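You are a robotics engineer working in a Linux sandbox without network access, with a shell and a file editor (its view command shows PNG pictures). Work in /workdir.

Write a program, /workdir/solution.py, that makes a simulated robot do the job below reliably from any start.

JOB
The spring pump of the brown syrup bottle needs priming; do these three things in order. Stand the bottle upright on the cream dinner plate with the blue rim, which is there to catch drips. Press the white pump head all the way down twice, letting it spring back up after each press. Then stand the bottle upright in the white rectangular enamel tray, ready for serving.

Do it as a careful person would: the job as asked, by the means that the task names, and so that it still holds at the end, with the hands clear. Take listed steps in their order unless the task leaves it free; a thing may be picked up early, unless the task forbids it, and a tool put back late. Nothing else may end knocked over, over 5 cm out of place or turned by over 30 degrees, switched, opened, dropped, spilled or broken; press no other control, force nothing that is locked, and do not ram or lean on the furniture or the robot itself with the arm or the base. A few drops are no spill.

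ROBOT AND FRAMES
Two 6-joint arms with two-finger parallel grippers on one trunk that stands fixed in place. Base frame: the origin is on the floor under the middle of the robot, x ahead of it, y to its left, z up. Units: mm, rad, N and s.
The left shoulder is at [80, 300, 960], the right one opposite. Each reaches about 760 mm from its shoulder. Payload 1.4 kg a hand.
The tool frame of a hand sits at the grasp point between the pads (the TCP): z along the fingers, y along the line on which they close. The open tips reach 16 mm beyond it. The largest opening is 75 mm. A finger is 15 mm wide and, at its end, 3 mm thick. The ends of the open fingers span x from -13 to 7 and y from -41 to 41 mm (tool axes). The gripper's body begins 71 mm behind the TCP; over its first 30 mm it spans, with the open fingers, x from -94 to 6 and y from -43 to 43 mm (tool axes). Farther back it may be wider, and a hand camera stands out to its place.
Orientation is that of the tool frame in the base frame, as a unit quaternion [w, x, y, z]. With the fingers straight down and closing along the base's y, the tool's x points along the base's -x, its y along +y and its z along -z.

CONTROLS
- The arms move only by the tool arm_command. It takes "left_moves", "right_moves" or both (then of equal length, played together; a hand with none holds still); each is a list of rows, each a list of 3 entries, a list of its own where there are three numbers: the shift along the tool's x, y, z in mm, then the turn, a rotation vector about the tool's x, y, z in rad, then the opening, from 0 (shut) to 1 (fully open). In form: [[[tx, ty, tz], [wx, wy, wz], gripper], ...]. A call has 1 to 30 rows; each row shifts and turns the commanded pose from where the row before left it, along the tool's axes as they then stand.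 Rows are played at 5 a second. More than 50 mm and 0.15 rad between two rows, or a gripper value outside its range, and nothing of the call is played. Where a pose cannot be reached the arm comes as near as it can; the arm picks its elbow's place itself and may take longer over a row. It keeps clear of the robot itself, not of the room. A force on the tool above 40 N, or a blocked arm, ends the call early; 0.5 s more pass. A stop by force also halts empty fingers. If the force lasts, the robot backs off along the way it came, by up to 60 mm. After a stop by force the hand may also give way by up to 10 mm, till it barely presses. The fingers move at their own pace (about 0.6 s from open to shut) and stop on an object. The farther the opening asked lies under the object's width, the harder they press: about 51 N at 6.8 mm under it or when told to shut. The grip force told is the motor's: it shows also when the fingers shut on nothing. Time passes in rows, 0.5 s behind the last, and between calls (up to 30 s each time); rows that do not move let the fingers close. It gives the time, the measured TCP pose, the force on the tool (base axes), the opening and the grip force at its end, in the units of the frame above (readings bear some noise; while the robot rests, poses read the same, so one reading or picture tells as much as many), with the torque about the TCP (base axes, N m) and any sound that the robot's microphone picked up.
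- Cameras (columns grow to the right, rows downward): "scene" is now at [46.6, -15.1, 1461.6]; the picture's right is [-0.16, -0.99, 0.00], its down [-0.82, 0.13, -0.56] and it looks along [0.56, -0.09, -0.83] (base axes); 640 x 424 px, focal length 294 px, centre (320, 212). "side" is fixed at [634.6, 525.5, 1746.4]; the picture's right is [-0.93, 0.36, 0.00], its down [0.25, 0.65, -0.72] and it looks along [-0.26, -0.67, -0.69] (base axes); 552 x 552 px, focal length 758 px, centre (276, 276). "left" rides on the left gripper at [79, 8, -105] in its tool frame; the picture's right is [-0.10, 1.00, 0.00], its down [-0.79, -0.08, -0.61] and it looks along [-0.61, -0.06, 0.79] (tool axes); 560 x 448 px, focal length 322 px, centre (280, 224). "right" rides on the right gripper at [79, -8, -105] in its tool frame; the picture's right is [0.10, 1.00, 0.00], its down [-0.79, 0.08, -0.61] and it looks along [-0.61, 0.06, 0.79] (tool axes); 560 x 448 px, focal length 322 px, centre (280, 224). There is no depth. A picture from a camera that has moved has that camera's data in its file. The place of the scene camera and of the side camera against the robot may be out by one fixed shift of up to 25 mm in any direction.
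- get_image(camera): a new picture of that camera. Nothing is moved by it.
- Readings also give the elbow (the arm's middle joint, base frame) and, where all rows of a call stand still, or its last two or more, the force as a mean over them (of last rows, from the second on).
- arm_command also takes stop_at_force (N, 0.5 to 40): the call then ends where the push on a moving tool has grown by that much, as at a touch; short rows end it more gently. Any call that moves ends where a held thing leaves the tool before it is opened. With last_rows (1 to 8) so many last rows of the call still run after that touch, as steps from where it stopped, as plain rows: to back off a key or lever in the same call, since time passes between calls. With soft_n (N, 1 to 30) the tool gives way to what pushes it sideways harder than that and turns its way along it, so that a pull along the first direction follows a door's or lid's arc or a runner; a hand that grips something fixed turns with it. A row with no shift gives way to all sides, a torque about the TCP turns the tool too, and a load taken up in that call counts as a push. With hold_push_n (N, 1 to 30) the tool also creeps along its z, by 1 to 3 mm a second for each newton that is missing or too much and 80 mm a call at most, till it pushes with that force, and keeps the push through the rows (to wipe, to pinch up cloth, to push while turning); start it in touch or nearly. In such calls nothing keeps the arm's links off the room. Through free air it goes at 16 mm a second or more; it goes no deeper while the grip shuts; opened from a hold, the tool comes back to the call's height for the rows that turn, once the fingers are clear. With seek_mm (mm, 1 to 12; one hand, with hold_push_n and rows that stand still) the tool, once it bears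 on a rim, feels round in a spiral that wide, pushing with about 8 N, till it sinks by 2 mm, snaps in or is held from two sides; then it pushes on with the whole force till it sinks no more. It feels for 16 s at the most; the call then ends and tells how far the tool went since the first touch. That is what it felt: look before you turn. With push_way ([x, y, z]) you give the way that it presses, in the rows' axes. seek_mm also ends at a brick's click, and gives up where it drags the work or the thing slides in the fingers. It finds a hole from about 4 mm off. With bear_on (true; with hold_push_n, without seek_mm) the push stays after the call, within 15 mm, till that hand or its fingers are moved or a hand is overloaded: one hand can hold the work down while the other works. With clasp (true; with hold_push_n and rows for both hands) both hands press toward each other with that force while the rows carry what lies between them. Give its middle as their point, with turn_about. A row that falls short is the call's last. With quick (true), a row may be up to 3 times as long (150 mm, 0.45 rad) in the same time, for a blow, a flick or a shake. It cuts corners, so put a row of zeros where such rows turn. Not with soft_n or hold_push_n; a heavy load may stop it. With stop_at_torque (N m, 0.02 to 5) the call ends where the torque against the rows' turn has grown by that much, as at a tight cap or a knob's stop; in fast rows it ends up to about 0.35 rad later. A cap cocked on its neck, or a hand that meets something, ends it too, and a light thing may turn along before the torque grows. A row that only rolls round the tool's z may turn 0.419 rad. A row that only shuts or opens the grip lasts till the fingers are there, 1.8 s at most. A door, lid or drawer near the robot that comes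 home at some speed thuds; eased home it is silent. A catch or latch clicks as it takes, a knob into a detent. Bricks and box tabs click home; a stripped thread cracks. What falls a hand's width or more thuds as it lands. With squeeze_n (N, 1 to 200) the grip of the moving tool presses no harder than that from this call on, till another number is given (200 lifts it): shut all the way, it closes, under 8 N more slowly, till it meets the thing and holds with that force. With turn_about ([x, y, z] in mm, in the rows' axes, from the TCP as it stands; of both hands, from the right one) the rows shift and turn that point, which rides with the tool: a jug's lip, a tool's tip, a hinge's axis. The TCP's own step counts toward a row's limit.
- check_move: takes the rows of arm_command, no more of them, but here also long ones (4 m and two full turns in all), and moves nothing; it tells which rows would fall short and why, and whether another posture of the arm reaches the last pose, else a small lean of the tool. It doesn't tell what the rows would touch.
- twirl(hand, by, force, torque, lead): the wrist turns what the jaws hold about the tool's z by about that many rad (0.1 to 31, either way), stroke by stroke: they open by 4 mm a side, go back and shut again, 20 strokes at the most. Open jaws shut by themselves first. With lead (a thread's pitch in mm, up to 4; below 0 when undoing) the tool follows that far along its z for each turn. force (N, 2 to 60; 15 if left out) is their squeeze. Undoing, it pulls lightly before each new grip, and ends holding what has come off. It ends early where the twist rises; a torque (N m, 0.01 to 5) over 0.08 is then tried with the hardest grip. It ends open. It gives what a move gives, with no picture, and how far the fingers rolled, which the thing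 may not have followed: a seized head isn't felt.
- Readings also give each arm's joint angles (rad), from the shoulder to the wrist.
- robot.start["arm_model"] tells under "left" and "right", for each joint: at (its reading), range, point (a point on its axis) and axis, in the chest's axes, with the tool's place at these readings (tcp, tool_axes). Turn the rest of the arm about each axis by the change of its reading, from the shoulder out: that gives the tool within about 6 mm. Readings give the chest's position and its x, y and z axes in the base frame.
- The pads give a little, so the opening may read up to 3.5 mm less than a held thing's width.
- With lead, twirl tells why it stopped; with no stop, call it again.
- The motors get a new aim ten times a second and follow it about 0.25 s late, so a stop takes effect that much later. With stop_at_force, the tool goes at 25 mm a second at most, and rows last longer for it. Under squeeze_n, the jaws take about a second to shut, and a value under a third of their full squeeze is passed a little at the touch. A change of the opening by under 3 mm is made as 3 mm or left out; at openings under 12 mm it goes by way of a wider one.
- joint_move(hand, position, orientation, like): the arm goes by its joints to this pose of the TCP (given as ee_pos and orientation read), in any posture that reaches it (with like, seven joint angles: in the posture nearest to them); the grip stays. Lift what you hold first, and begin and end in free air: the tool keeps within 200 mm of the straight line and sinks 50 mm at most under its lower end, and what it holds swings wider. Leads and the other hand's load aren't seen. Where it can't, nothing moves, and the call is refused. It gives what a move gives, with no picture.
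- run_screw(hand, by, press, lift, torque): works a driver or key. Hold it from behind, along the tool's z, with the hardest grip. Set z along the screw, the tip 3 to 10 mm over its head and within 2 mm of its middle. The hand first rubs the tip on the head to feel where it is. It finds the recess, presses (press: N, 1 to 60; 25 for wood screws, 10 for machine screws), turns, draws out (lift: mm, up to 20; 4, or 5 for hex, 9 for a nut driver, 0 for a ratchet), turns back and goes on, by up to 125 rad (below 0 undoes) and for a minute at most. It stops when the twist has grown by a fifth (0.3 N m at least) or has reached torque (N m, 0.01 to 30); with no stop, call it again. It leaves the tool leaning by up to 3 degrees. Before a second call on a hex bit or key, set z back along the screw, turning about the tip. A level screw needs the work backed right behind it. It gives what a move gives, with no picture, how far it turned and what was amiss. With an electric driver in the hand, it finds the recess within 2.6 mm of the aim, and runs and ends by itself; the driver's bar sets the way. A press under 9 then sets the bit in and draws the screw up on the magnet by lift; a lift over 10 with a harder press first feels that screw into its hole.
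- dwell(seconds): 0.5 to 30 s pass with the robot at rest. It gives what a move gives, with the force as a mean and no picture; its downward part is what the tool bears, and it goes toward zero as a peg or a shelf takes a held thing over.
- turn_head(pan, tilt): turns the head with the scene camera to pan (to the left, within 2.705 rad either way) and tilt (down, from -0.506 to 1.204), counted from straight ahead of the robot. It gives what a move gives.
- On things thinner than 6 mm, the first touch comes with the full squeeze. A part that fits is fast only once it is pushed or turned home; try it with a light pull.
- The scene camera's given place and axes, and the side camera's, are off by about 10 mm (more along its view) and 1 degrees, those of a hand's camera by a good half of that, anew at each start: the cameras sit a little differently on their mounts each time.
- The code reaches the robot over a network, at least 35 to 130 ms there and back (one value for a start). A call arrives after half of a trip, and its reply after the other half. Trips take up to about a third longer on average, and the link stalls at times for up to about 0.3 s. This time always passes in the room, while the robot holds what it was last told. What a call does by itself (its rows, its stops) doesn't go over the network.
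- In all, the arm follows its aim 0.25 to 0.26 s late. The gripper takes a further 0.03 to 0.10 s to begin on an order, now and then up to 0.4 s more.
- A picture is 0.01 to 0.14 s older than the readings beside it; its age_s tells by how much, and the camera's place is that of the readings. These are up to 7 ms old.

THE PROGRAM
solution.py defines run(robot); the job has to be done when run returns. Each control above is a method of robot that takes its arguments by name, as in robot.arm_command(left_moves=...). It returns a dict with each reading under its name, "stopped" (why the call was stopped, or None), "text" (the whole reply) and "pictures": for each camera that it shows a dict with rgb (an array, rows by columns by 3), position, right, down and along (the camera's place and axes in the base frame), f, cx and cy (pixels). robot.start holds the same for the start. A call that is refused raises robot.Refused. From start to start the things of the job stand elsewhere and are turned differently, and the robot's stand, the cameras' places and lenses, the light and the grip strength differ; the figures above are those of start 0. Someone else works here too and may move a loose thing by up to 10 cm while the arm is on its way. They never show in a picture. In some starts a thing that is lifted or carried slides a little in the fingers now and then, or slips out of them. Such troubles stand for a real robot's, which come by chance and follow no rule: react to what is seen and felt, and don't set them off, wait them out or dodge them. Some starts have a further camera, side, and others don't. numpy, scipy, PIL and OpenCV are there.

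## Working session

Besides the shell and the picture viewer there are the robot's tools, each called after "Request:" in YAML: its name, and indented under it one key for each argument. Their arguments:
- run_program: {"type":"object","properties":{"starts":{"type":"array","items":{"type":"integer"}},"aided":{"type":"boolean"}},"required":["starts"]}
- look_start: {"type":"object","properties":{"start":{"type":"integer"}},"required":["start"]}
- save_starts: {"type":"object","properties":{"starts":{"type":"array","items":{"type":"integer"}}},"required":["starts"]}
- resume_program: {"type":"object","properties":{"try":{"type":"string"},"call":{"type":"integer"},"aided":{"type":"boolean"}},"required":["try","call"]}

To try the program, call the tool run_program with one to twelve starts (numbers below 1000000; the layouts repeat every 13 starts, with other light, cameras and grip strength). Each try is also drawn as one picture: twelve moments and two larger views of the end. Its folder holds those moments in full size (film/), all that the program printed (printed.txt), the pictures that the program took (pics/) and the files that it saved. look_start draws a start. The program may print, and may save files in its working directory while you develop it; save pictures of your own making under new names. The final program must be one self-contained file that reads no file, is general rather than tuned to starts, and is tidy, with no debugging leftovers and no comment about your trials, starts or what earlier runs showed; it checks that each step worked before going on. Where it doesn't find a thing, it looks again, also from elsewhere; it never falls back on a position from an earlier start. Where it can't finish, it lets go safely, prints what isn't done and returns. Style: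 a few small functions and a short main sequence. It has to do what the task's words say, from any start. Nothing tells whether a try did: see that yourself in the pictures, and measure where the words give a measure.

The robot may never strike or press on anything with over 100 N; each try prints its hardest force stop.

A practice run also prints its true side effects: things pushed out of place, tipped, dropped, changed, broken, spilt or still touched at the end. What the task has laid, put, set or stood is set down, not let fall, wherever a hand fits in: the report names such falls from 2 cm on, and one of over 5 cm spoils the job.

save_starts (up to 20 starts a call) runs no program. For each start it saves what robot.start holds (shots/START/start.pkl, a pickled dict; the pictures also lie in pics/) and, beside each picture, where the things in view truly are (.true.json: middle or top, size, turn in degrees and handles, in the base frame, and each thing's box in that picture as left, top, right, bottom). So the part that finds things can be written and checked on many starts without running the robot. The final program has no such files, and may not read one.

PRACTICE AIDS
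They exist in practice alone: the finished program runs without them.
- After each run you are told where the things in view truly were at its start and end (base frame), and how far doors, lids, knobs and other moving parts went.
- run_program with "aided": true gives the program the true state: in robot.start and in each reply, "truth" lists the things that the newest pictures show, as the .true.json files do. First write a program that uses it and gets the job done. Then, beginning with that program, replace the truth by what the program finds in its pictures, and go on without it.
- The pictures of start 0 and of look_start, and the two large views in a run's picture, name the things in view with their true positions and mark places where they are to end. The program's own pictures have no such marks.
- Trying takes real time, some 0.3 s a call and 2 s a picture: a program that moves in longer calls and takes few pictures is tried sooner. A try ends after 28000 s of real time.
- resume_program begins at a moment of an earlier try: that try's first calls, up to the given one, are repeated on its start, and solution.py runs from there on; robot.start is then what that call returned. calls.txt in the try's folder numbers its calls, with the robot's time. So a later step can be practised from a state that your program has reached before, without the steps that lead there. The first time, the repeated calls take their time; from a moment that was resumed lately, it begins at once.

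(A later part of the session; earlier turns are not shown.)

```bash
cd /workdir && ./build.sh && cat build.sh && wc -l solution.py && grep -n "TURN" solution.py | head -20 && ls
```

```text
1133 solution.py
#!/bin/bash
cd /workdir
if [ "$1" = final ]; then cat vis.py scene.py arm.py plan.py job.py | grep -v '# DEV' > solution.py; else cat vis.py dev.py scene.py arm.py plan.py job.py > solution.py; fi
python3 -m py_compile solution.py && wc -l solution.py
1133 solution.py
346:    else: log("  TURN cost %.1f" % cost, move.arm.hand, "%.0f" % np.degrees(move.az), move.start, move.end, [round(float(p[0]), 1) for p in plans])
697:# Planning: which hand comes from where. Azimuths are counted in TURNS steps round the upright.
699:TURNS = 72
700:AZIMUTHS = np.arange(TURNS) * 2 * np.pi / TURNS
712:    return int(round(az * TURNS / (2 * np.pi))) % TURNS
737:    return cost[(np.arange(TURNS) - np.arange(TURNS)[:, None]) % TURNS]
782:    return tray.middle + along * heading(tray.yaw), (along / 50) ** 2 + np.zeros(TURNS)
788:    spots, index = np.vstack([goals, relays, counter.foot]), np.arange(TURNS)
793:    to_go = np.vstack([goal_costs, np.full((len(relays) + 1, TURNS), np.inf)])
798:            puts = (cost[:, :, None] + then[:, (index[:, None] + index) % TURNS]).reshape(-1, TURNS)
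803:            spot, put = divmod(puts[:, (spout - pick) % TURNS].argmin(), TURNS)
__pycache__
arm.py
build.sh
dev.py
err_rows.pkl
job.py
kin.py
lg.sh
lst.py
mounts.pkl
old
pics
plan.py
runs
scene.py
shots
sm.py
solution.py
st.sh
start0
t_above.py
t_conf.py
t_depth.py
t_dish.py
t_drift.py
t_err.py
t_err2.py
t_false.py
t_feas.py
t_held.py
t_hover.py
t_margin.py
t_margin2.py
t_mount.py
t_moves.py
t_ov.py
t_plan.py
t_scene.py
t_sp2.py
t_spout.py
t_stiff.py
t_survey.py
t_survey2.py
t_tab.py
t_turn.py
t_wall.py
t_wall2.py
tmp.png
tmp_hover.png
util.py
vis.py
```

```bash
cd /workdir && cat vis.py scene.py
```

```text
"""Prime the syrup bottle's pump over the plate, then stand the bottle in the tray.

Each round parks the hands, surveys the counter with the scene camera and does one carry or the presses.
The hand cameras steer the fingers the last of the way. Lengths are in mm, angles in rad, forces in N.
"""
from collections import namedtuple

import cv2
import numpy as np
from scipy.spatial.transform import Rotation as Rot

UP = np.array([0.0, 0.0, 1.0])
COUNTER = 900.0  # height of the worktop


# Geometry and pictures


def unit(v):
    return v / np.linalg.norm(v, axis=-1, keepdims=True)


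def heading(az):
    return np.stack([np.cos(az), np.sin(az), 0 * az], -1)


def bearing(v):
    return np.arctan2(v[..., 1], v[..., 0])


def wrap(angle):
    return (angle + np.pi) % (2 * np.pi) - np.pi


def rotation(order, *angles):
    angles = np.stack(np.broadcast_arrays(*angles), -1)
    return Rot.from_euler(order, angles.reshape(-1, len(order))).as_matrix().reshape(*angles.shape[:-1], 3, 3)


def leaning(lean):
    return Rot.from_rotvec([lean[0], lean[1], 0]).as_matrix()


def grid(*ranges):
    return np.stack(np.meshgrid(*ranges, indexing="ij"), -1).reshape(-1, len(ranges))


def ramp(v, lo, hi):
    return np.clip((v - lo) / (hi - lo), 0, 1).astype(np.float32)


def blur(img, sigma):
    return cv2.GaussianBlur(img.astype(np.float32), (0, 0), sigma)


class View:
    """A picture with the place of its camera."""

    def __init__(self, pic):
        self.rgb = np.asarray(pic["rgb"], np.float32)
        self.place = np.array(pic["position"], float)
        self.axes = np.array([pic["right"], pic["down"], pic["along"]], float).T
        self.f, self.centre = pic["f"], np.array([pic["cx"] - 0.5, pic["cy"] - 0.5])
        self.hidden = np.zeros(self.rgb.shape[:2], np.uint8)

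    def pixels(self, points):
        d = (points - self.place) @ self.axes
        return self.centre + self.f * d[..., :2] / np.maximum(d[..., 2:], 1.0)

    def hide(self, points):
        """Leave out the part of the picture that a body with these corners covers."""
        corners = np.clip(self.pixels(points), -3000, 3000).round().astype(np.int32)
        cv2.fillConvexPoly(self.hidden, cv2.convexHull(corners), 1)

    def visible(self, img):
        img = img.copy()
        img[self.hidden > 0] = np.nan
        return img


def sample(img, px):
    """Values of img at the pixels px; NaN outside of the picture."""
    flat = px.reshape(-1, 2).astype(np.float32)
    padded = np.resize(flat, (len(flat) // 1024 + 1, 1024, 2))
    out = cv2.remap(img, padded, None, cv2.INTER_LINEAR, borderValue=(np.nan,) * 4)
    return out.reshape(-1, *img.shape[2:])[:len(flat)].reshape(*px.shape[:-1], *img.shape[2:])


def edge_profiles(tone, strokes, reach):
    """Edge strength at each whole-pixel offset across short strokes (strokes x points x 2)."""
    along = unit(np.gradient(strokes, axis=1) + 1e-9)
    across = along[..., ::-1] * [1, -1]
    offsets = np.arange(-reach - 1, reach + 2)
    values = sample(tone, strokes[:, :, None] + across[:, :, None] * offsets[:, None])
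    step = values[:, :, 2:] - values[:, :, :-2]
    strength = np.linalg.norm(step.mean(1), axis=-1) - 0.5 * np.linalg.norm(step.std(1), axis=-1)
    return np.maximum(strength, 0), across


def fit_outline(tone, outline, x, spread, prior=None, reaches=(8, 4)):
    """Shift the parameters x until the strokes of outline(x) lie on edges; also gives the share that does."""
    rng = np.random.default_rng(0)
    x, spread = np.array(x, float), np.array(spread, float)
    prior = prior or (lambda xs: 0)
    cov = np.diag(spread ** 2)
    for reach in reaches:
        strokes = outline(x)
        strength, across = edge_profiles(tone, strokes, reach)
        seen = np.isfinite(strength).any(1)
        gain = np.nan_to_num(strength / (strength + 0.12))
        gain -= np.where(np.isfinite(strength), 0, -gain.mean(1, keepdims=True))
        slope = np.array([((outline(x + d) - strokes) * across).sum(-1).mean(1) * 100
                          for d in np.diag(spread / 100)]) / spread[:, None]
        mean, rows = np.zeros(len(x)), np.arange(len(strokes))
        for _ in range(9):
            tries = rng.multivariate_normal(mean, cov, 2500)
            at = np.clip(tries @ slope + reach, 0, 2 * reach - 1e-6)
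            low = at.astype(int)
            fits = gain[rows, low] * (low + 1 - at) + gain[rows, low + 1] * (at - low)
            best = np.argsort(fits.sum(1) - prior(x + tries))[-60:]
            mean, cov = tries[best].mean(0), 1.5 * np.cov(tries[best].T)
        x, cov = x + mean, np.diag((spread / 4) ** 2)
    return x, fits[best[-1]][seen].mean() if seen.any() else 0.0


def tone_of(rgb):
    return blur(np.log(rgb + 25), 0.6)


def polyline(corners, pieces, points=7):
    """Strokes along straight lines between corners, pieces[i] of them on line i."""
    corners = np.asarray(corners, float)
    return np.concatenate([a + (b - a) * ((np.arange(n)[:, None] + np.linspace(0.08, 0.92, points)) / n)[..., None]
                           for a, b, n in zip(corners, corners[1:], pieces)])


FINGER_OUTLINE = [(-38, 37.5, -29.6), (-5.7, 37.5, 16.6), (6, 37.5, 16), (6, 39.6, 17), (6, 44.5, -10.5), (6, 54, -34)]


def find_mount(pictures, place, axes):
    """The hand camera's place in the tool frame, from the open fingers, which all its pictures share."""
    view = View(pictures[0])
    view.place, view.axes = place, axes
    tone = np.mean([tone_of(View(p).rgb) for p in pictures], 0)
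    half = polyline(FINGER_OUTLINE, (4, 1, 0, 3, 2))
    fingers = np.concatenate([half, half * [1, -1, 1]])

    def outline(x):
        return view.pixels((fingers - place - x[:3]) @ Rot.from_rotvec(x[3:]).as_matrix() + place)

    shifts = grid(*[np.arange(-18, 18.1, 1.2)] * 3)
    strokes = outline(np.zeros(6))
    across = unit(np.gradient(strokes, axis=1))[:, ::3, ::-1] * [1, -1] * np.repeat([1, -1], len(half))[:, None, None]
    px = view.pixels(fingers[:, ::3] - shifts[:, None, None])
    grey = blur(tone.mean(2), 1.0)
    rise = np.nan_to_num(sample(grey, px + 2 * across) - sample(grey, px - 2 * across)).mean(2)
    best = shifts[np.clip(rise, -0.1, 0.3).sum(1).argmax()]
    x, _ = fit_outline(tone, outline, [*best, 0, 0, 0], [1, 1, 1, 0.006, 0.006, 0.006],
                       lambda xs: 0.1 * ((xs[:, 3:] / 0.01) ** 2).sum(1), (5, 3))
    log("  mount", x[:3], "sup %.2f" % _)  # DEV
    return place + x[:3], Rot.from_rotvec(x[3:]).as_matrix() @ axes


# The bottle: radii, heights over its foot, and how it is found in a picture

BODY, NECK, COLLAR, HEAD, STEM = 40.0, 15.8, 18.0, 15.6, 4.9
SHOULDER, NECK_FOOT, COLLAR_FOOT, COLLAR_TOP, HEAD_FOOT, HEAD_TOP = 111.6, 135.9, 141.0, 154.0, 177.6, 188.7
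SPOUT_HEIGHT, SPOUT_RADIUS, NOZZLE, LABEL_SPAN, STROKE = 184.0, 4.5, 105.0, 1.1, 16.0
GRIP = 147.0  # the body is too wide for the fingers, so they hold the collar


def brownness(rgb):
    soft = blur(rgb, 0.8) + 4
    red = np.log(soft[..., 0] / soft[..., 1])
    return ramp(red, -0.15, 0.32) * ramp(red, 1.2, 0.65) * ramp(soft.mean(2), 95, 55)


def paleness(rgb, white):
    soft = blur(rgb, 0.8) + 4
    return ramp(np.log(soft.max(2) / soft.min(2)), 0.3, 0.15) * ramp(soft.mean(2), 0.6 * white, white)


def on_bottle(view, feet, marks, lean=(0, 0)):
    """Pixels of marks (radius, angle from the side facing the camera, height) on bottles with these feet."""
    turn = leaning(lean)
    az = bearing((view.place - feet) @ turn)
    return view.pixels(feet[:, None] + (marks[:, :1] * heading(az[:, None] + marks[:, 1]) + marks[:, 2:] * UP) @ turn.T)


def mean_seen(values, missing):
    """Mean over the last axis, with a neutral value for what is not in view."""
    return np.where(np.isnan(values), missing, values).mean(-1)


def search_bottle(view, feet, white=None, lean=(0, 0)):
    """Of the given places for the bottle's foot, the one that looks most like it, and how much.

    white is the brightness of the pump in this camera; without it the glass alone counts."""
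    brown, pale = view.visible(brownness(view.rgb)), view.visible(paleness(view.rgb, white or 255))
    grey = view.visible(blur(np.log(view.rgb.mean(2) + 25), 1.0))
    turns, sides = np.linspace(-1.2, 1.2, 5), [-1.45, 1.45]
    body, base = grid([BODY - 2], turns, [8, 35, 60, 85]), grid([BODY], turns, [1])
    shoulder = np.concatenate([grid([r], turns, [z]) for r, z in ((38, 101), (36, 112), (28, 121), (19, 130))])
    cap = np.concatenate([grid([COLLAR - 1], turns, [144, 151]), grid([HEAD - 1], turns[::2], [183]), [[STEM, 0, 168]]])
    flank = np.concatenate([grid([BODY], sides, [20, 50, 75, 100]), grid([31], sides, [121]), grid([22], sides, [130])])
    rim = np.concatenate([grid([r], sides, [z]) for r, z in ((COLLAR, 147), (STEM, 162), (STEM, 169), (HEAD, 183))])
    seam = grid([COLLAR], turns[1:4], [COLLAR_FOOT])
    out, up = np.array([3, 0, 0]), np.array([0, 0, 3])

    def score(part):
        def at(img, marks):
            return sample(img, on_bottle(view, part, marks, lean))
        glass = (0.6 * mean_seen(at(brown, body), 0.5) + mean_seen(at(brown, shoulder), 0.3)
                 - mean_seen(at(brown, flank + 2 * out), 0.4)
                 + 0.7 * mean_seen(ramp(abs(at(grey, flank + out) - at(grey, flank - out)), 0, 0.5), 0.3)
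                 + 0.5 * mean_seen(ramp(at(grey, base + out - up) - at(grey, base - out + up), 0, 0.8), 0.4))
        if white is None:
            return glass
        return (glass + mean_seen(at(pale - brown, cap), 0)
                + 0.7 * mean_seen(ramp(abs(at(grey, rim + out) - at(grey, rim - out)), 0, 0.3), 0)
                + 0.4 * mean_seen(ramp(at(grey, seam + up) - at(grey, seam - up), 0, 0.6), 0))

    scores = np.concatenate([score(part) for part in np.array_split(feet, len(feet) // 8000 + 1)])
    return feet[scores.argmax()], scores.max()


def bottle_strokes(eye, sunk):
    """The bottle's edges in its own frame as they lie for eye, with the pump head sunk by so much."""
    far, az = np.hypot(eye[0], eye[1]), bearing(eye)
    low, top = HEAD_FOOT - sunk, HEAD_TOP - sunk

    def flanks(start, end, pieces):
        r, z = np.moveaxis(polyline([start, end], [pieces]), -1, 0)
        turn = np.arccos(np.clip((r + (start[0] - end[0]) / (end[1] - start[1]) * (z - eye[2])) / far, -0.9, 0.9))
        return [r[..., None] * heading(az + side * turn) + z[..., None] * UP for side in (-1, 1)]

    def arc(r, z, middle):
        return [r * heading(az + polyline([[middle - 1.2], [middle + 1.2]], [3])[..., 0]) + z * UP]

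    return np.concatenate(
        flanks((BODY, 10), (BODY, 106), 5) + flanks((35, 116.6), (17, 134.7), 2)
        + flanks((COLLAR, COLLAR_FOOT), (COLLAR, COLLAR_TOP), 2) + flanks((STEM, COLLAR_TOP), (STEM, low), 2)
        + flanks((HEAD, low), (HEAD, top), 2) + arc(BODY, 1, 0) + arc(COLLAR, COLLAR_FOOT, 0)
        + [stroke for r, z in ((COLLAR, COLLAR_TOP), (HEAD, low), (HEAD, top)) for middle in (0, np.pi)
           for stroke in arc(r, z, middle)])


def in_sight(strokes, eye, sunk):
    """Which of the bottle's strokes the bottle itself does not hide from eye."""
    heights = np.repeat([SHOULDER, NECK_FOOT, COLLAR_FOOT, COLLAR_TOP, HEAD_FOOT - sunk, HEAD_TOP - sunk], 2)
    radii = [BODY, BODY, NECK, NECK, NECK, COLLAR, COLLAR, STEM, STEM, HEAD, HEAD, 0]
    rays = strokes[:, 1::2, None] + unit(eye - strokes[:, 1::2, None]) * np.arange(2, 90, 2)[:, None]
    return (np.hypot(rays[..., 0], rays[..., 1]) > np.interp(rays[..., 2], heights, radii) - 0.7).all((1, 2))


Fit = namedtuple("Fit", "collar lean sunk support")


def fit_bottle(view, collars, slack, lean=(0, 0), sunk=None):
    """From guesses of the collar's place, the best fit; the lean is free by slack, the head if sunk is given."""
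    def posed(x):
        turn = leaning(x[3:5])
        foot = x[:3] - GRIP * turn[:, 2]
        return foot, turn, turn.T @ (view.place - foot)

    def fit(x):
        eye = posed(x)[2]
        shown = in_sight(bottle_strokes(eye, x[5]), eye, x[5])

        def outline(x):
            foot, turn, eye = posed(x)
            return view.pixels(foot + bottle_strokes(eye, x[5])[shown] @ turn.T)
        x, support = fit_outline(tone, outline, x, [5, 5, 4, 0.04, 0.04, 1e-3 if sunk is None else 3],
                                 lambda xs: 0.2 * (((xs[:, 3:5] - lean) / slack) ** 2).sum(1), (12, 7, 4))
        return Fit(x[:3], x[3:5], x[5], support)

    tone = view.visible(tone_of(view.rgb))
    return max((fit(np.array([*collar, *lean, sunk or 0])) for collar in collars), key=lambda found: found.support)


def find_spout(view, foot):
    """The spout's azimuth, from the pale bar itself and from the label, which is on the same side."""
    azimuths, turns = np.radians(np.arange(-180, 180, 2)), np.linspace(-1.25, 1.25, 21)
    marks = on_bottle(view, foot[None], grid([BODY - 1], turns, np.arange(30, 86, 5)))
    label = ramp(mean_seen(sample(1 - brownness(view.rgb), marks).reshape(len(turns), -1), 0.45), 0.2, 0.7) - 0.5
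    off_label = abs(wrap(bearing(view.place - foot) + turns - azimuths[:, None]))
    agreement = (ramp(off_label, LABEL_SPAN + 0.15, LABEL_SPAN - 0.15) * label).mean(1)
    head = foot + SPOUT_HEIGHT * UP
    bars = view.pixels(head + heading(azimuths)[:, None] * np.linspace(24, 100, 24)[:, None])
    reach = int(view.f * SPOUT_RADIUS / np.linalg.norm(head - view.place) + 1.5)
    strength = np.nan_to_num(edge_profiles(tone_of(view.rgb), bars.reshape(-1, 12, 2), reach)[0])
    edges = (strength / (strength + 0.15)).reshape(len(azimuths), 2, -1).mean(1)
    pale = mean_seen(sample(paleness(view.rgb, 150), bars), 0)
    score = 3 * agreement + pale + edges[:, :reach].max(1) + edges[:, reach + 1:].max(1)
    log_curve(score)  # DEV
    return azimuths[score.argmax()]


# The counter, as a map seen from above

CELL = 5.0
MAP_X, MAP_Y = np.arange(250, 901, CELL), np.arange(-700, 701, CELL)
MAP = grid(MAP_X, MAP_Y).reshape(len(MAP_X), len(MAP_Y), 2)
LIFT = 55.0  # a carried bottle clears the rims at this height
HEAD_POSES = [(0.0, 0.85), (0.0, 0.7), (-0.35, 0.85), (0.35, 0.85), (0.0, 1.0)]


class Setback(Exception):
    """A step did not work; it may be tried again."""


def at_height(xy, z):
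    return np.concatenate([xy, np.full((*np.shape(xy)[:-1], 1), z)], -1)


def top_view(view, img, height):
    return sample(view.visible(img), view.pixels(at_height(MAP, height)))


def roughness(view):
    """How speckled the picture is; about 1 on the counter's stone."""
    grey = blur(np.log(view.rgb.mean(2) + 25), 0.7)
    spread = np.sqrt(blur((grey - blur(grey, 2.0)) ** 2, 1.5))
    return spread / np.nanpercentile(top_view(view, spread, COUNTER), 65)


def bare_stone(view):
    """Where on the map the counter is speckled and of its own hue, less the strip that may be its front face."""
    tone = np.log(view.rgb + 25)
    specks = blur(abs(tone - cv2.medianBlur(tone, 5)).mean(2), 1.5)
    specks = top_view(view, specks, COUNTER)
    hue = top_view(view, blur(tone - tone.mean(2, keepdims=True), 2.5), COUNTER)
    speckled = specks > 0.4 * np.nanpercentile(specks, 65)
    stone = speckled & (np.linalg.norm(hue - np.median(hue[speckled], 0), axis=-1) < 0.17)
    stone = blur(stone, 1.5) > 0.5
    return stone & np.roll(stone, 5, 0)


def bottle_hull(foot):
    return np.concatenate([foot + r * heading(np.arange(0, 6.3, 0.4)) + z * UP
                           for r, z in ((BODY + 9, 0), (BODY + 9, SHOULDER), (HEAD + 9, HEAD_TOP))])


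def glass_near(view, near, reach):
    """The foot of a bottle whose pump the hand hides, at the height of near; None if it is not seen."""
    span = np.arange(-reach, reach + 1, 2.5)
    foot, score = search_bottle(view, near + grid(span, span, [0]))
    log("  held", foot - near, "score %.2f" % score)  # DEV
    return foot if score > 1.15 else None


class Dish:
    """A shallow dish whose rim is a rectangle with round corners; a plate is all corner."""

    def __init__(self, name, length, width, corner, rim, floor):
        self.name, self.half, self.corner = name, np.array([length, width]) / 2 - corner, corner
        self.rim, self.floor, self.round = COUNTER + rim, COUNTER + floor, not self.half.any()
        self.middle, self.yaw = None, 0.0

    def beyond(self, offsets, yaw):
        """How far points at these offsets from the middle lie outside of the rim."""
        d = abs(offsets @ rotation("Z", yaw)[:2, :2]) - self.half
        return np.linalg.norm(np.maximum(d, 0), axis=-1) + np.minimum(d.max(-1), 0) - self.corner

    def distance(self, points):
        return self.beyond(points[..., :2] - self.middle[:2], self.yaw)

    def strokes(self):
        """The rim, and the foot of the walls where they are upright."""
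        if self.round:
            return self.corner * heading(polyline([[0], [2 * np.pi]], [20])[..., 0])
        (a, b), c = self.half, self.corner
        two = polyline([(-a, b + c, 0), (a, b + c, 0), (a + c, b, 0), (a + c, -b, 0)], (6, 0, 4))
        rim = np.concatenate([two, -two])
        return np.concatenate([rim, 0.98 * rim - (self.rim - COUNTER - 3) * UP])

    def guesses(self, view, within, count=8):
        """Places and turns at which a plain pale patch has the dish's shape, after the one it last had."""
        plain = ramp(roughness(view), 0.75, 0.35) * ramp(blur(view.rgb.min(2), 1.0), 45, 80)
        plain = top_view(view, plain, self.rim) - 0.5
        span, yaws = np.arange(-190, 191, CELL), np.radians(np.arange(0, 1 if self.round else 180, 5))

        def mean_over(part):
            total, seen = (cv2.filter2D(img, -1, part / part.sum(), borderType=0)
                           for img in (np.nan_to_num(plain), np.isfinite(plain).astype(np.float32)))
            return total / np.maximum(seen, 0.6)

        beyonds = [self.beyond(grid(span, span), yaw).reshape(len(span), -1) for yaw in yaws]
        scores = np.array([mean_over(beyond < -8) - mean_over(abs(beyond - 16) < 10) for beyond in beyonds])
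        scores[:, (MAP[..., 0] > 760) | (abs(MAP[..., 1]) > 580)] = -1
        if self.middle is not None:
            i, j = abs(MAP_X - self.middle[0]).argmin(), abs(MAP_Y - self.middle[1]).argmin()
            yield self.middle[:2], self.yaw, scores[abs(np.sin(yaws - self.yaw)).argmin(), i, j]
            scores[:, np.linalg.norm(MAP - self.middle[:2], axis=-1) > within] = -1
        for _ in range(count):
            k, i, j = np.unravel_index(scores.argmax(), scores.shape)
            yield MAP[i, j], yaws[k], scores[k, i, j]
            scores[abs(np.sin(yaws - yaws[k])) < 0.3, max(i - 7, 0):i + 8, max(j - 7, 0):j + 8] = -1

    def find(self, view, within=np.inf):
        """Fit the rim (place, size, turn) at each guess and keep the best; False if none is good."""
        def outline(x):
            return view.pixels(at_height(x[:2], self.rim) + x[2] * self.strokes() @ rotation("Z", x[3]).T)

        tone, finds = view.visible(tone_of(view.rgb)), []
        for middle, yaw, score in self.guesses(view, within):
            x, support = fit_outline(tone, outline, [*middle, 1, yaw], [6, 6, 0.03, 1e-4 if self.round else 0.04],
                                     lambda xs: 0.2 * ((xs[:, 2] - 1) / 0.03) ** 2, (7, 3))
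            nearby = self.middle is not None and np.linalg.norm(x[:2] - self.middle[:2]) < 130
            finds.append((support + 0.6 * score, support, x, nearby))
        quality, support, x, _ = max(finds, key=lambda found: found[0] + 0.1 * found[3])
        log("  dish", self.name, x[:2], "k %.3f yaw %.0f sup %.2f q %.2f" % (x[2], np.degrees(x[3]), support, quality))  # DEV
        if quality < 0.75 or support < 0.5:
            return False
        self.middle, self.yaw = at_height(x[:2], self.floor), x[3]
        return True


class Counter:
    """What the scene camera shows: the two dishes, the bottle and the bare stone between them."""

    def __init__(self, robot):
        self.robot, self.head = robot, None
        self.plate, self.tray = Dish("plate", 224, 224, 112, 17, 5), Dish("tray", 280, 170, 12, 30, 7)
        self.foot, self.spout, self.room, self.known_spots = None, 0.0, None, []
        self.set_down, self.strokes = False, 0

    def look(self):
        picture = self.robot.get_image(camera="scene")["pictures"]["scene"]
        keep("scene", picture)  # DEV
        return View(picture)

    def survey(self):
        """Find everything, from one head pose after another if need be."""
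        for head in HEAD_POSES:
            if head != self.head:
                self.robot.turn_head(pan=head[0], tilt=head[1])
                self.head = head
            missing = self.read(self.look())
            if not missing:
                return
        raise Setback(f"the {missing} is not to be seen")

    def read(self, view):
        """Find everything in this view; gives the name of what is missing."""
        foot, score = search_bottle(view, grid(np.arange(340, 820, 5.0), np.arange(-620, 620, 4.0), [COUNTER]), 200)
        fit = fit_bottle(view, [foot + GRIP * UP], 0.02)
        log("  bottle", foot, "score %.2f sup %.2f" % (score, fit.support), "lean", np.degrees(fit.lean))  # DEV
        if score < 2.0 or fit.support < 0.42:
            return "upright bottle"
        foot = fit.collar - GRIP * leaning(fit.lean)[:, 2]
        self.spout = find_spout(view, foot)
        view.hide(bottle_hull(foot))
        for dish in (self.plate, self.tray):
            if not dish.find(view):
                return dish.name
            view.hide(at_height(dish.middle[:2], dish.rim) + dish.strokes().reshape(-1, 3) @ rotation("Z", dish.yaw).T)
        floor = max([COUNTER] + [dish.floor for dish in (self.plate, self.tray) if dish.distance(foot) < 0])
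        self.foot = view.place + (foot - view.place) * (floor - view.place[2]) / (foot[2] - view.place[2])
        if floor == COUNTER:
            self.known_spots.append(self.foot)
        self.room = CELL * cv2.distanceTransform(bare_stone(view).astype(np.uint8), cv2.DIST_L2, 5)
        log_survey(self)  # DEV
        return None

    def free_spots(self):
        """Places on the counter for handing the bottle on, and the room round each."""
        spots = np.vstack([at_height(MAP[::5, ::5].reshape(-1, 2), COUNTER), *self.known_spots])
        room = np.append(self.room[::5, ::5].ravel(), [70.0] * len(self.known_spots))
        room = np.min([room, self.plate.distance(spots), self.tray.distance(spots)], 0)
        return spots[room > 52], room[room > 52]

    def wall(self, side):
        """How far out to that side the counter ends at a wall."""
        counter = (self.room >= 10) | (self.plate.distance(MAP) < 10) | (self.tray.distance(MAP) < 10)
        return np.min(side * MAP_Y[~counter.any(0) & (side * MAP_Y > 300)], initial=MAP_Y[-1])

    def follow(self, arm, spot):
        """While the bottle hangs over spot: where that spot has got to with its dish, and the level way there."""
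        view, hover = self.look(), at_height(spot[:2], COUNTER + LIFT)
        foot = glass_near(view, hover, 45)
        foot = hover if foot is None else foot
        for hull in (bottle_hull(foot), *arm.hulls()):
            view.hide(hull)
        for dish in (self.plate, self.tray):
            before = dish.middle
            if dish.distance(spot) < 0 and dish.find(view, 130) and np.linalg.norm(dish.middle - before) > 10:
                spot = spot + dish.middle - before
        return spot, (spot - foot) * [1, 1, 0]
```

```bash
cd /workdir && cat arm.py plan.py
```

```text
# The arms

SIDE = {"left": 1.0, "right": -1.0}
UPPER_ARM, FOREARM, LINK = 264.0, 252.2, 74.0
WRIST = np.array([-44.0, 0.0, -166.3])
GIVE = np.array([0, 1 / 80, 1 / 80, 1 / 7.5, 1 / 7.5, 1 / 7.5]) / 1000  # of each joint, in rad per N mm
FINGER = np.array([(-38, 0, -30), (-6, 0, 17), (6, 0, 17), (12, 0, -55), (-38, 0, -71), (6, 3, 17), (12, 17, -40)])
FINGERTIP = np.array([6.0, 0.0, 16.0])


def tool_axes(az, pitch):
    """Fingers along the azimuth az, pitch below level, closing in the level."""
    return rotation("ZY", az, np.pi / 2 + pitch)


def arm_base(hand):
    return np.array([60.0, 300.0 * SIDE[hand], 960.0])


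def joints_of(hand, p, axes):
    """Swing, shoulder, elbow and the wrist's pitch, yaw and roll; out of reach, the elbow is straight."""
    wrist = p + axes @ WRIST - arm_base(hand)
    m = rotation("Z", -bearing(wrist)) @ axes
    slope = np.arctan2(m[..., 0, 2], m[..., 2, 2]) % (2 * np.pi)
    r, z = np.hypot(wrist[..., 0], wrist[..., 1]) - 20 - LINK * np.sin(slope), wrist[..., 2] - LINK * np.cos(slope)
    elbow = np.arccos(np.clip((r * r + z * z - UPPER_ARM ** 2 - FOREARM ** 2) / (2 * UPPER_ARM * FOREARM), -1, 1))
    shoulder = np.arctan2(r, z) - np.arctan2(FOREARM * np.sin(elbow), UPPER_ARM + FOREARM * np.cos(elbow))
    return np.stack([bearing(wrist), shoulder, elbow, slope - shoulder - elbow,
                     -np.arcsin(m[..., 1, 2]), np.arctan2(m[..., 1, 0], m[..., 1, 1])], -1)


def pose_of(hand, q):
    slopes, lengths = np.cumsum(q[..., 1:4], -1), np.array([UPPER_ARM, FOREARM, LINK])
    r, z = 20 + np.sin(slopes) @ lengths, np.cos(slopes) @ lengths
    axes = rotation("Z", q[..., 0]) @ rotation("YXZ", slopes[..., 2], q[..., 4], q[..., 5])
    return arm_base(hand) + r[..., None] * heading(q[..., 0]) + z[..., None] * UP - axes @ WRIST, axes


def levers(hand, q):
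    """The lever of an upright force at the TCP about each joint."""
    return (pose_of(hand, q[..., None, :] + 1e-4 * np.eye(6))[0][..., 2] - pose_of(hand, q)[0][..., 2:]) / 1e-4


def strain(q):
    """How near joints are to their limits: 0 when easy, 1 at a limit."""
    swing, shoulder, elbow, pitch, yaw, roll = np.moveaxis(q, -1, 0)
    return np.max([abs(swing) / 0.6 - 1.7, -shoulder / 0.5 - 1.4, np.cos(elbow) / 0.65 - 0.5, elbow / 0.4 - 6,
                   abs(pitch - 0.24) / 0.4 - 2.75, abs(yaw) / 0.9 - 0.67, abs(roll) / 0.6 - 2.3], 0).clip(0)


class Arm:
    """One arm: where it is to be, the load it bears, and what its camera has taught about its errors."""

    def __init__(self, robot, hand):
        self.robot, self.hand, self.reply = robot, hand, robot.start
        self.p, self.az, self.pitch, self.load = self.read("ee_pos"), 0.0, 0.0, 0.0
        self.offset, self.offsets = np.zeros(3), [np.zeros(2)]  # from the scene camera's places to this arm's
        self.lean = np.zeros(3)  # of the hand against its readings
        self.width, self.skew, self.hang = 0.0, np.zeros(3), 0.0  # how the bottle sits in the fingers
        self.approach, self.failures = None, []  # azimuths: the present one, and those that met a setback
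        self.open_pictures = [robot.start["pictures"][hand]]
        axes, view = Rot.from_quat(np.roll(self.read("orientation"), -1)).as_matrix(), View(self.open_pictures[0])
        self.told_mount = self.mount = axes.T @ (view.place - self.p), axes.T @ view.axes

    def read(self, name):
        return np.array(self.reply[f"{self.hand}_{name}"], float)

    def sag(self, p, axes):
        """The turn from the hand's axes as read to its true ones."""
        swing = rotation("Z", bearing(p + axes @ WRIST - arm_base(self.hand)))
        return swing @ leaning(self.lean) @ swing.swapaxes(-1, -2)

    def joints(self, p, az, pitch):
        axes = rotation("Z", az) @ leaning(self.skew) @ tool_axes(0, pitch)
        return joints_of(self.hand, p, self.sag(p, axes).swapaxes(-1, -2) @ axes)

    def reaches(self, p, az, pitch):
        return strain(self.joints(p, az, pitch)) < 1

    def move(self, p, az=None, pitch=None):
        """Go to a pose, with each joint told so much more as the load bends it back."""
        az, pitch = self.az if az is None else az, self.pitch if pitch is None else pitch
        if not self.reaches(p, az, pitch):
            raise Setback(f"a pose is out of the {self.hand} arm's reach")
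        q = self.joints(p, az, pitch)
        position, axes = pose_of(self.hand, q + GIVE * levers(self.hand, q) * self.load)
        self.reply = self.robot.joint_move(hand=self.hand, position=position.tolist(),
                                           orientation=np.roll(Rot.from_matrix(axes).as_quat(), 1).tolist(),
                                           like=self.read("joint angles").tolist())
        self.p, self.az, self.pitch = np.array(p), az, pitch
        log_move(self)  # DEV
        if self.reply["stopped"]:
            self.p, self.load = self.read("ee_pos"), max(self.load, 0.0) if self.read("grip_width") > 6 else 0.0
            raise Setback(self.reply["stopped"])

    def go(self, p, pitch=None, step=50):
        """Move in a straight line."""
        start, first, count = self.p, self.pitch, int(np.linalg.norm(p - self.p) / step) + 1
        for share in np.arange(1, count + 1) / count:
            self.move(start + (p - start) * share, pitch=first if pitch is None else first + (pitch - first) * share)

    def bear(self, p, az=None, gain=1.0, step=14):
        """One step toward p against an unknown load, which is learned from how far the last step fell short."""
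        height = self.read("ee_pos")[2]
        give = GIVE @ levers(self.hand, self.joints(self.p, self.az, self.pitch)) ** 2
        self.load += gain * (self.p[2] - height) / give
        self.move(at_height(p[:2], height + np.clip(p[2] - height, -step, step)), az)

    def relax(self, toward=None):
        """Let go of the load gradually and stay at the height reached."""
        end = self.p if toward is None else toward
        for x, y, self.load in np.linspace([*self.p[:2], self.load], [*end[:2], 0], int(abs(self.load) / 5) + 2)[1:]:
            self.move(np.array([x, y, self.read("ee_pos")[2]]))

    def grip(self, opening):
        self.reply = self.robot.arm_command(**{f"{self.hand}_moves": [[[0, 0, 0], [0, 0, 0], opening]] * 3})
        log_move(self)  # DEV
        return self.read("grip_width")

    def park(self):
        self.skew, self.hang, place = np.zeros(3), 0.0, np.array([330.0, 300.0 * SIDE[self.hand], 1310.0])
        if np.any(self.p != place):
            self.move(place, 0.0, 0.17)

    def hulls(self):
        """Corners round the hand and round the forearm, as the scene camera has them."""
        ball, wrist = unit(grid(*[[-1.0, -0.3, 0.3, 1]] * 3)), self.p + tool_axes(self.az, self.pitch) @ WRIST
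        return [np.vstack([end + radius * ball, wrist + 72 * ball]) - self.offset
                for end, radius in ((self.p, 25), (self.read("elbow"), 55))]

    def learn_mount(self, picture=None):
        """Find the camera's place on the hand anew with one more picture of the open fingers."""
        if self.read("grip_width") > 74 and len(self.open_pictures) < 6:
            self.open_pictures.append(picture or self.robot.get_image(camera=self.hand)["pictures"][self.hand])
            if picture:
                self.mount = find_mount(self.open_pictures, *self.told_mount)

    def look(self):
        """A picture of the hand's camera, placed by the readings, and the TCP at that moment."""
        picture = self.robot.get_image(camera=self.hand)["pictures"][self.hand]
        self.learn_mount(picture)
        view = View(picture)
        axes = view.axes @ self.told_mount[1].T
        p = view.place - axes @ self.told_mount[0]
        axes = self.sag(p, axes) @ axes
        view.place, view.axes = p + axes @ self.mount[0], axes @ self.mount[1]
        for side in (1, -1):
            view.hide(p + ((FINGER + [0, self.read("grip_width") / 2, 0]) * [1, side, 1]) @ axes.T)
        return view, p

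    def straighten(self, lean):
        """Take note that an upright thing seemed to lean so in the last picture."""
        self.lean = self.lean - rotation("Z", -self.joints(self.p, self.az, self.pitch)[0]) @ [*lean, 0]


# Planning: which hand comes from where. Azimuths are counted in TURNS steps round the upright.

TURNS = 72
AZIMUTHS = np.arange(TURNS) * 2 * np.pi / TURNS
CARRY_PITCHES, PRESS_PITCHES = np.radians([0, 7, 14, 21]), np.radians([10, 15, 20, 25, 30, 37, 45, 53])
LOOK_PITCH, STANDOFFS = 0.35, (190, 160, 130, 100)
OFF_MIDDLE = 15.0  # the bottle stands so far off the plate's middle, for the long spout's sake
UNSECURED = 2.5 * ramp(abs(wrap(AZIMUTHS)), 1.05, 0.6)  # the cost of a hold with no finger under the spout

Carry = namedtuple("Carry", "arm pitch pick_az put_az spot")
Press = namedtuple("Press", "arm pitch az")
Turn = namedtuple("Turn", "arm az start end")


def turn_index(az):
    return int(round(az * TURNS / (2 * np.pi))) % TURNS


def pose_cost(arm, counter, places, pitch, lifts):
    """For each place of the TCP and each azimuth, how awkward it is to come there and move up and down by lifts."""
    p, ahead, side = places[:, None] + arm.offset, heading(AZIMUTHS), SIDE[arm.hand]
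    poses = [(p + lift * UP, pitch) for lift in lifts]
    poses += [(p - 65 * ahead, pitch), (p - STANDOFFS[-1] * ahead, max(pitch, LOOK_PITCH))]
    worst = np.max([strain(arm.joints(place, AZIMUTHS, tilt)) for place, tilt in poses], 0)
    outward = np.maximum(side * (places[:, None] - 340 * ahead)[..., 1] + 125 - counter.wall(side), 0)
    aslant = wrap(AZIMUTHS - bearing(p - arm_base(arm.hand)))
    hiding = ramp(abs(wrap(AZIMUTHS - bearing(p))), 0.75, 0.35)
    failed = sum(abs(wrap(AZIMUTHS - az)) < 0.2 for az in arm.failures)
    cost = worst ** 3 / (1.1 - np.minimum(worst, 1)) + (outward / 25) ** 2 + 0.5 * aslant ** 2 + 0.7 * hiding + failed
    return np.where((worst < 1) & (np.cos(AZIMUTHS) > 0), cost, np.inf)


def spout_cost(free):
    """For each turn of the spout against the hand, the risk of touching it if it is free up to that turn."""
    over = np.maximum(abs(wrap(AZIMUTHS)) - free, 0)
    return np.where(over < 0.42, (over / 0.14) ** 2, np.inf)


def by_spout(cost):
    """A cost for each turn of the spout against the hand, as a table by hand azimuth and spout azimuth."""
    return cost[(np.arange(TURNS) - np.arange(TURNS)[:, None]) % TURNS]


def no_way(arms, text):
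    """The setback for want of a plan. Things may be nearer than they seem, so the next plan hopes for that."""
    for arm in arms:
        arm.offset = (arm.offset + [-60, 0, 0]) / 2
    return Setback(text)


def plan_presses(arms, counter, feet):
    """The ways to press a pump, and their costs by way, by place of the bottle and by azimuth of the spout."""
    ways, costs = [], []
    for arm in arms:
        for pitch in PRESS_PITCHES:
            tcp = feet + (HEAD_TOP - tool_axes(0, pitch)[2] @ FINGERTIP) * UP
            lever = abs(levers(arm.hand, arm.joints(tcp[:, None] + arm.offset, AZIMUTHS, pitch))[..., 3:]).max(-1)
            cost = pose_cost(arm, counter, tcp, pitch, (-35, 12)) + (lever / 175) ** 6 + 3 * (pitch - 0.7) ** 2
            ways += [Press(arm, pitch, wrap(az)) for az in AZIMUTHS]
            costs.append((cost[:, :, None] + by_spout(spout_cost(2.2))).swapaxes(0, 1))
    return ways, np.concatenate(costs)


def plan_press(arms, counter):
    ways, costs = plan_presses(arms, counter, counter.foot[None])
    costs = costs[:, 0, turn_index(counter.spout)]
    way = ways[costs.argmin()]
    log("  press plan cost %.1f" % costs.min(), way.arm.hand, np.degrees(way[1:]))  # DEV
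    if not np.isfinite(costs.min()):
        raise no_way(arms, "no hand reaches the pump head")
    return way


def plate_goals(arms, counter):
    """Places off the plate's middle, each for the spout's azimuths that bring the nozzle over the plate."""
    sides = AZIMUTHS[::4]
    feet = counter.plate.middle - OFF_MIDDLE * heading(sides)
    far = np.min([np.linalg.norm(feet - arm_base(arm.hand), axis=1) for arm in arms], 0)
    costs = np.minimum(plan_presses(arms, counter, feet)[1].min(0), far[:, None] / 20)
    return feet, np.where(abs(wrap(AZIMUTHS - sides[:, None])) < 0.2, costs, np.inf)


def tray_goals(tray):
    """Places along the tray's middle line, for any azimuth of the spout."""
    along = np.array([-40.0, -20, 0, 20, 40])[:, None]
    return tray.middle + along * heading(tray.yaw), (along / 50) ** 2 + np.zeros(TURNS)


def plan_carry(arms, counter, spout, goals, goal_costs):
    """The cost and the first of the best series of up to three carries to a goal (goal_costs: by spout azimuth)."""
    relays, room = counter.free_spots()
    spots, index = np.vstack([goals, relays, counter.foot]), np.arange(TURNS)
    way = np.linalg.norm(relays - counter.foot, axis=1) + np.linalg.norm(relays - goals.mean(0), axis=1)
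    bother = (np.maximum(90 - room, 0) / 35) ** 2 + (way - np.linalg.norm(goals.mean(0) - counter.foot)) / 150
    holds = [(arm, pitch, pose_cost(arm, counter, spots + GRIP * UP, pitch, (0, LIFT)) + 3 * (pitch - 0.25) ** 2,
              spout_cost(1.66 - 0.9 * pitch) + UNSECURED) for arm in arms for pitch in CARRY_PITCHES]
    to_go = np.vstack([goal_costs, np.full((len(relays) + 1, TURNS), np.inf)])
    spout = turn_index(spout)
    for _ in range(3):
        then, plans = to_go.copy(), []
        for arm, pitch, cost, risk in holds:
            puts = (cost[:, :, None] + then[:, (index[:, None] + index) % TURNS]).reshape(-1, TURNS)
            picks = cost[:, :, None] + by_spout(risk + puts.min(0)) + 1.5
            relay = slice(len(goals), -1)
            to_go[relay] = np.minimum(to_go[relay], picks[relay].min(1) + bother[:, None])
            pick = picks[-1, :, spout].argmin()
            spot, put = divmod(puts[:, (spout - pick) % TURNS].argmin(), TURNS)
            plans.append((picks[-1, pick, spout], Carry(arm, pitch, *wrap(AZIMUTHS[[pick, put]]), spots[spot])))
    return min(plans, key=lambda plan: plan[0])


def plan_turn(arms, counter, angle):
    """The cost and the way of swinging a spout that faces the robot round by angle, with the shut fingertips."""
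    az = wrap(counter.spout + np.pi)
    tips = 81 * heading(counter.spout + np.array([-0.48 * np.sign(angle), angle])) + (SPOUT_HEIGHT - 6) * UP
    path = tips - tool_axes(az, LOOK_PITCH) @ FINGERTIP
    costs = [pose_cost(arm, counter, counter.foot + path, LOOK_PITCH, (0,))[:, turn_index(az)].max() for arm in arms]
    return min(costs) + 7, Turn(arms[np.argmin(costs)], az, *(path - GRIP * UP))


def plan_move(arms, counter, goals):
    """The next carry toward the goals; or a turn of the bottle, if its spout bars every good hold."""
    plans = [plan_carry(arms, counter, counter.spout, *goals)]
    for angle in (-1.0, 1.0):
        cost, turn = plan_turn(arms, counter, angle)
        if cost < plans[0][0]:
            plans.append((cost + plan_carry(arms, counter, counter.spout + angle, *goals)[0], turn))
    cost, move = min(plans, key=lambda plan: plan[0])
    log_plan(cost, move, plans)  # DEV
    if not np.isfinite(cost):
        raise no_way(arms, "no hand can take the bottle there")
    return move
```

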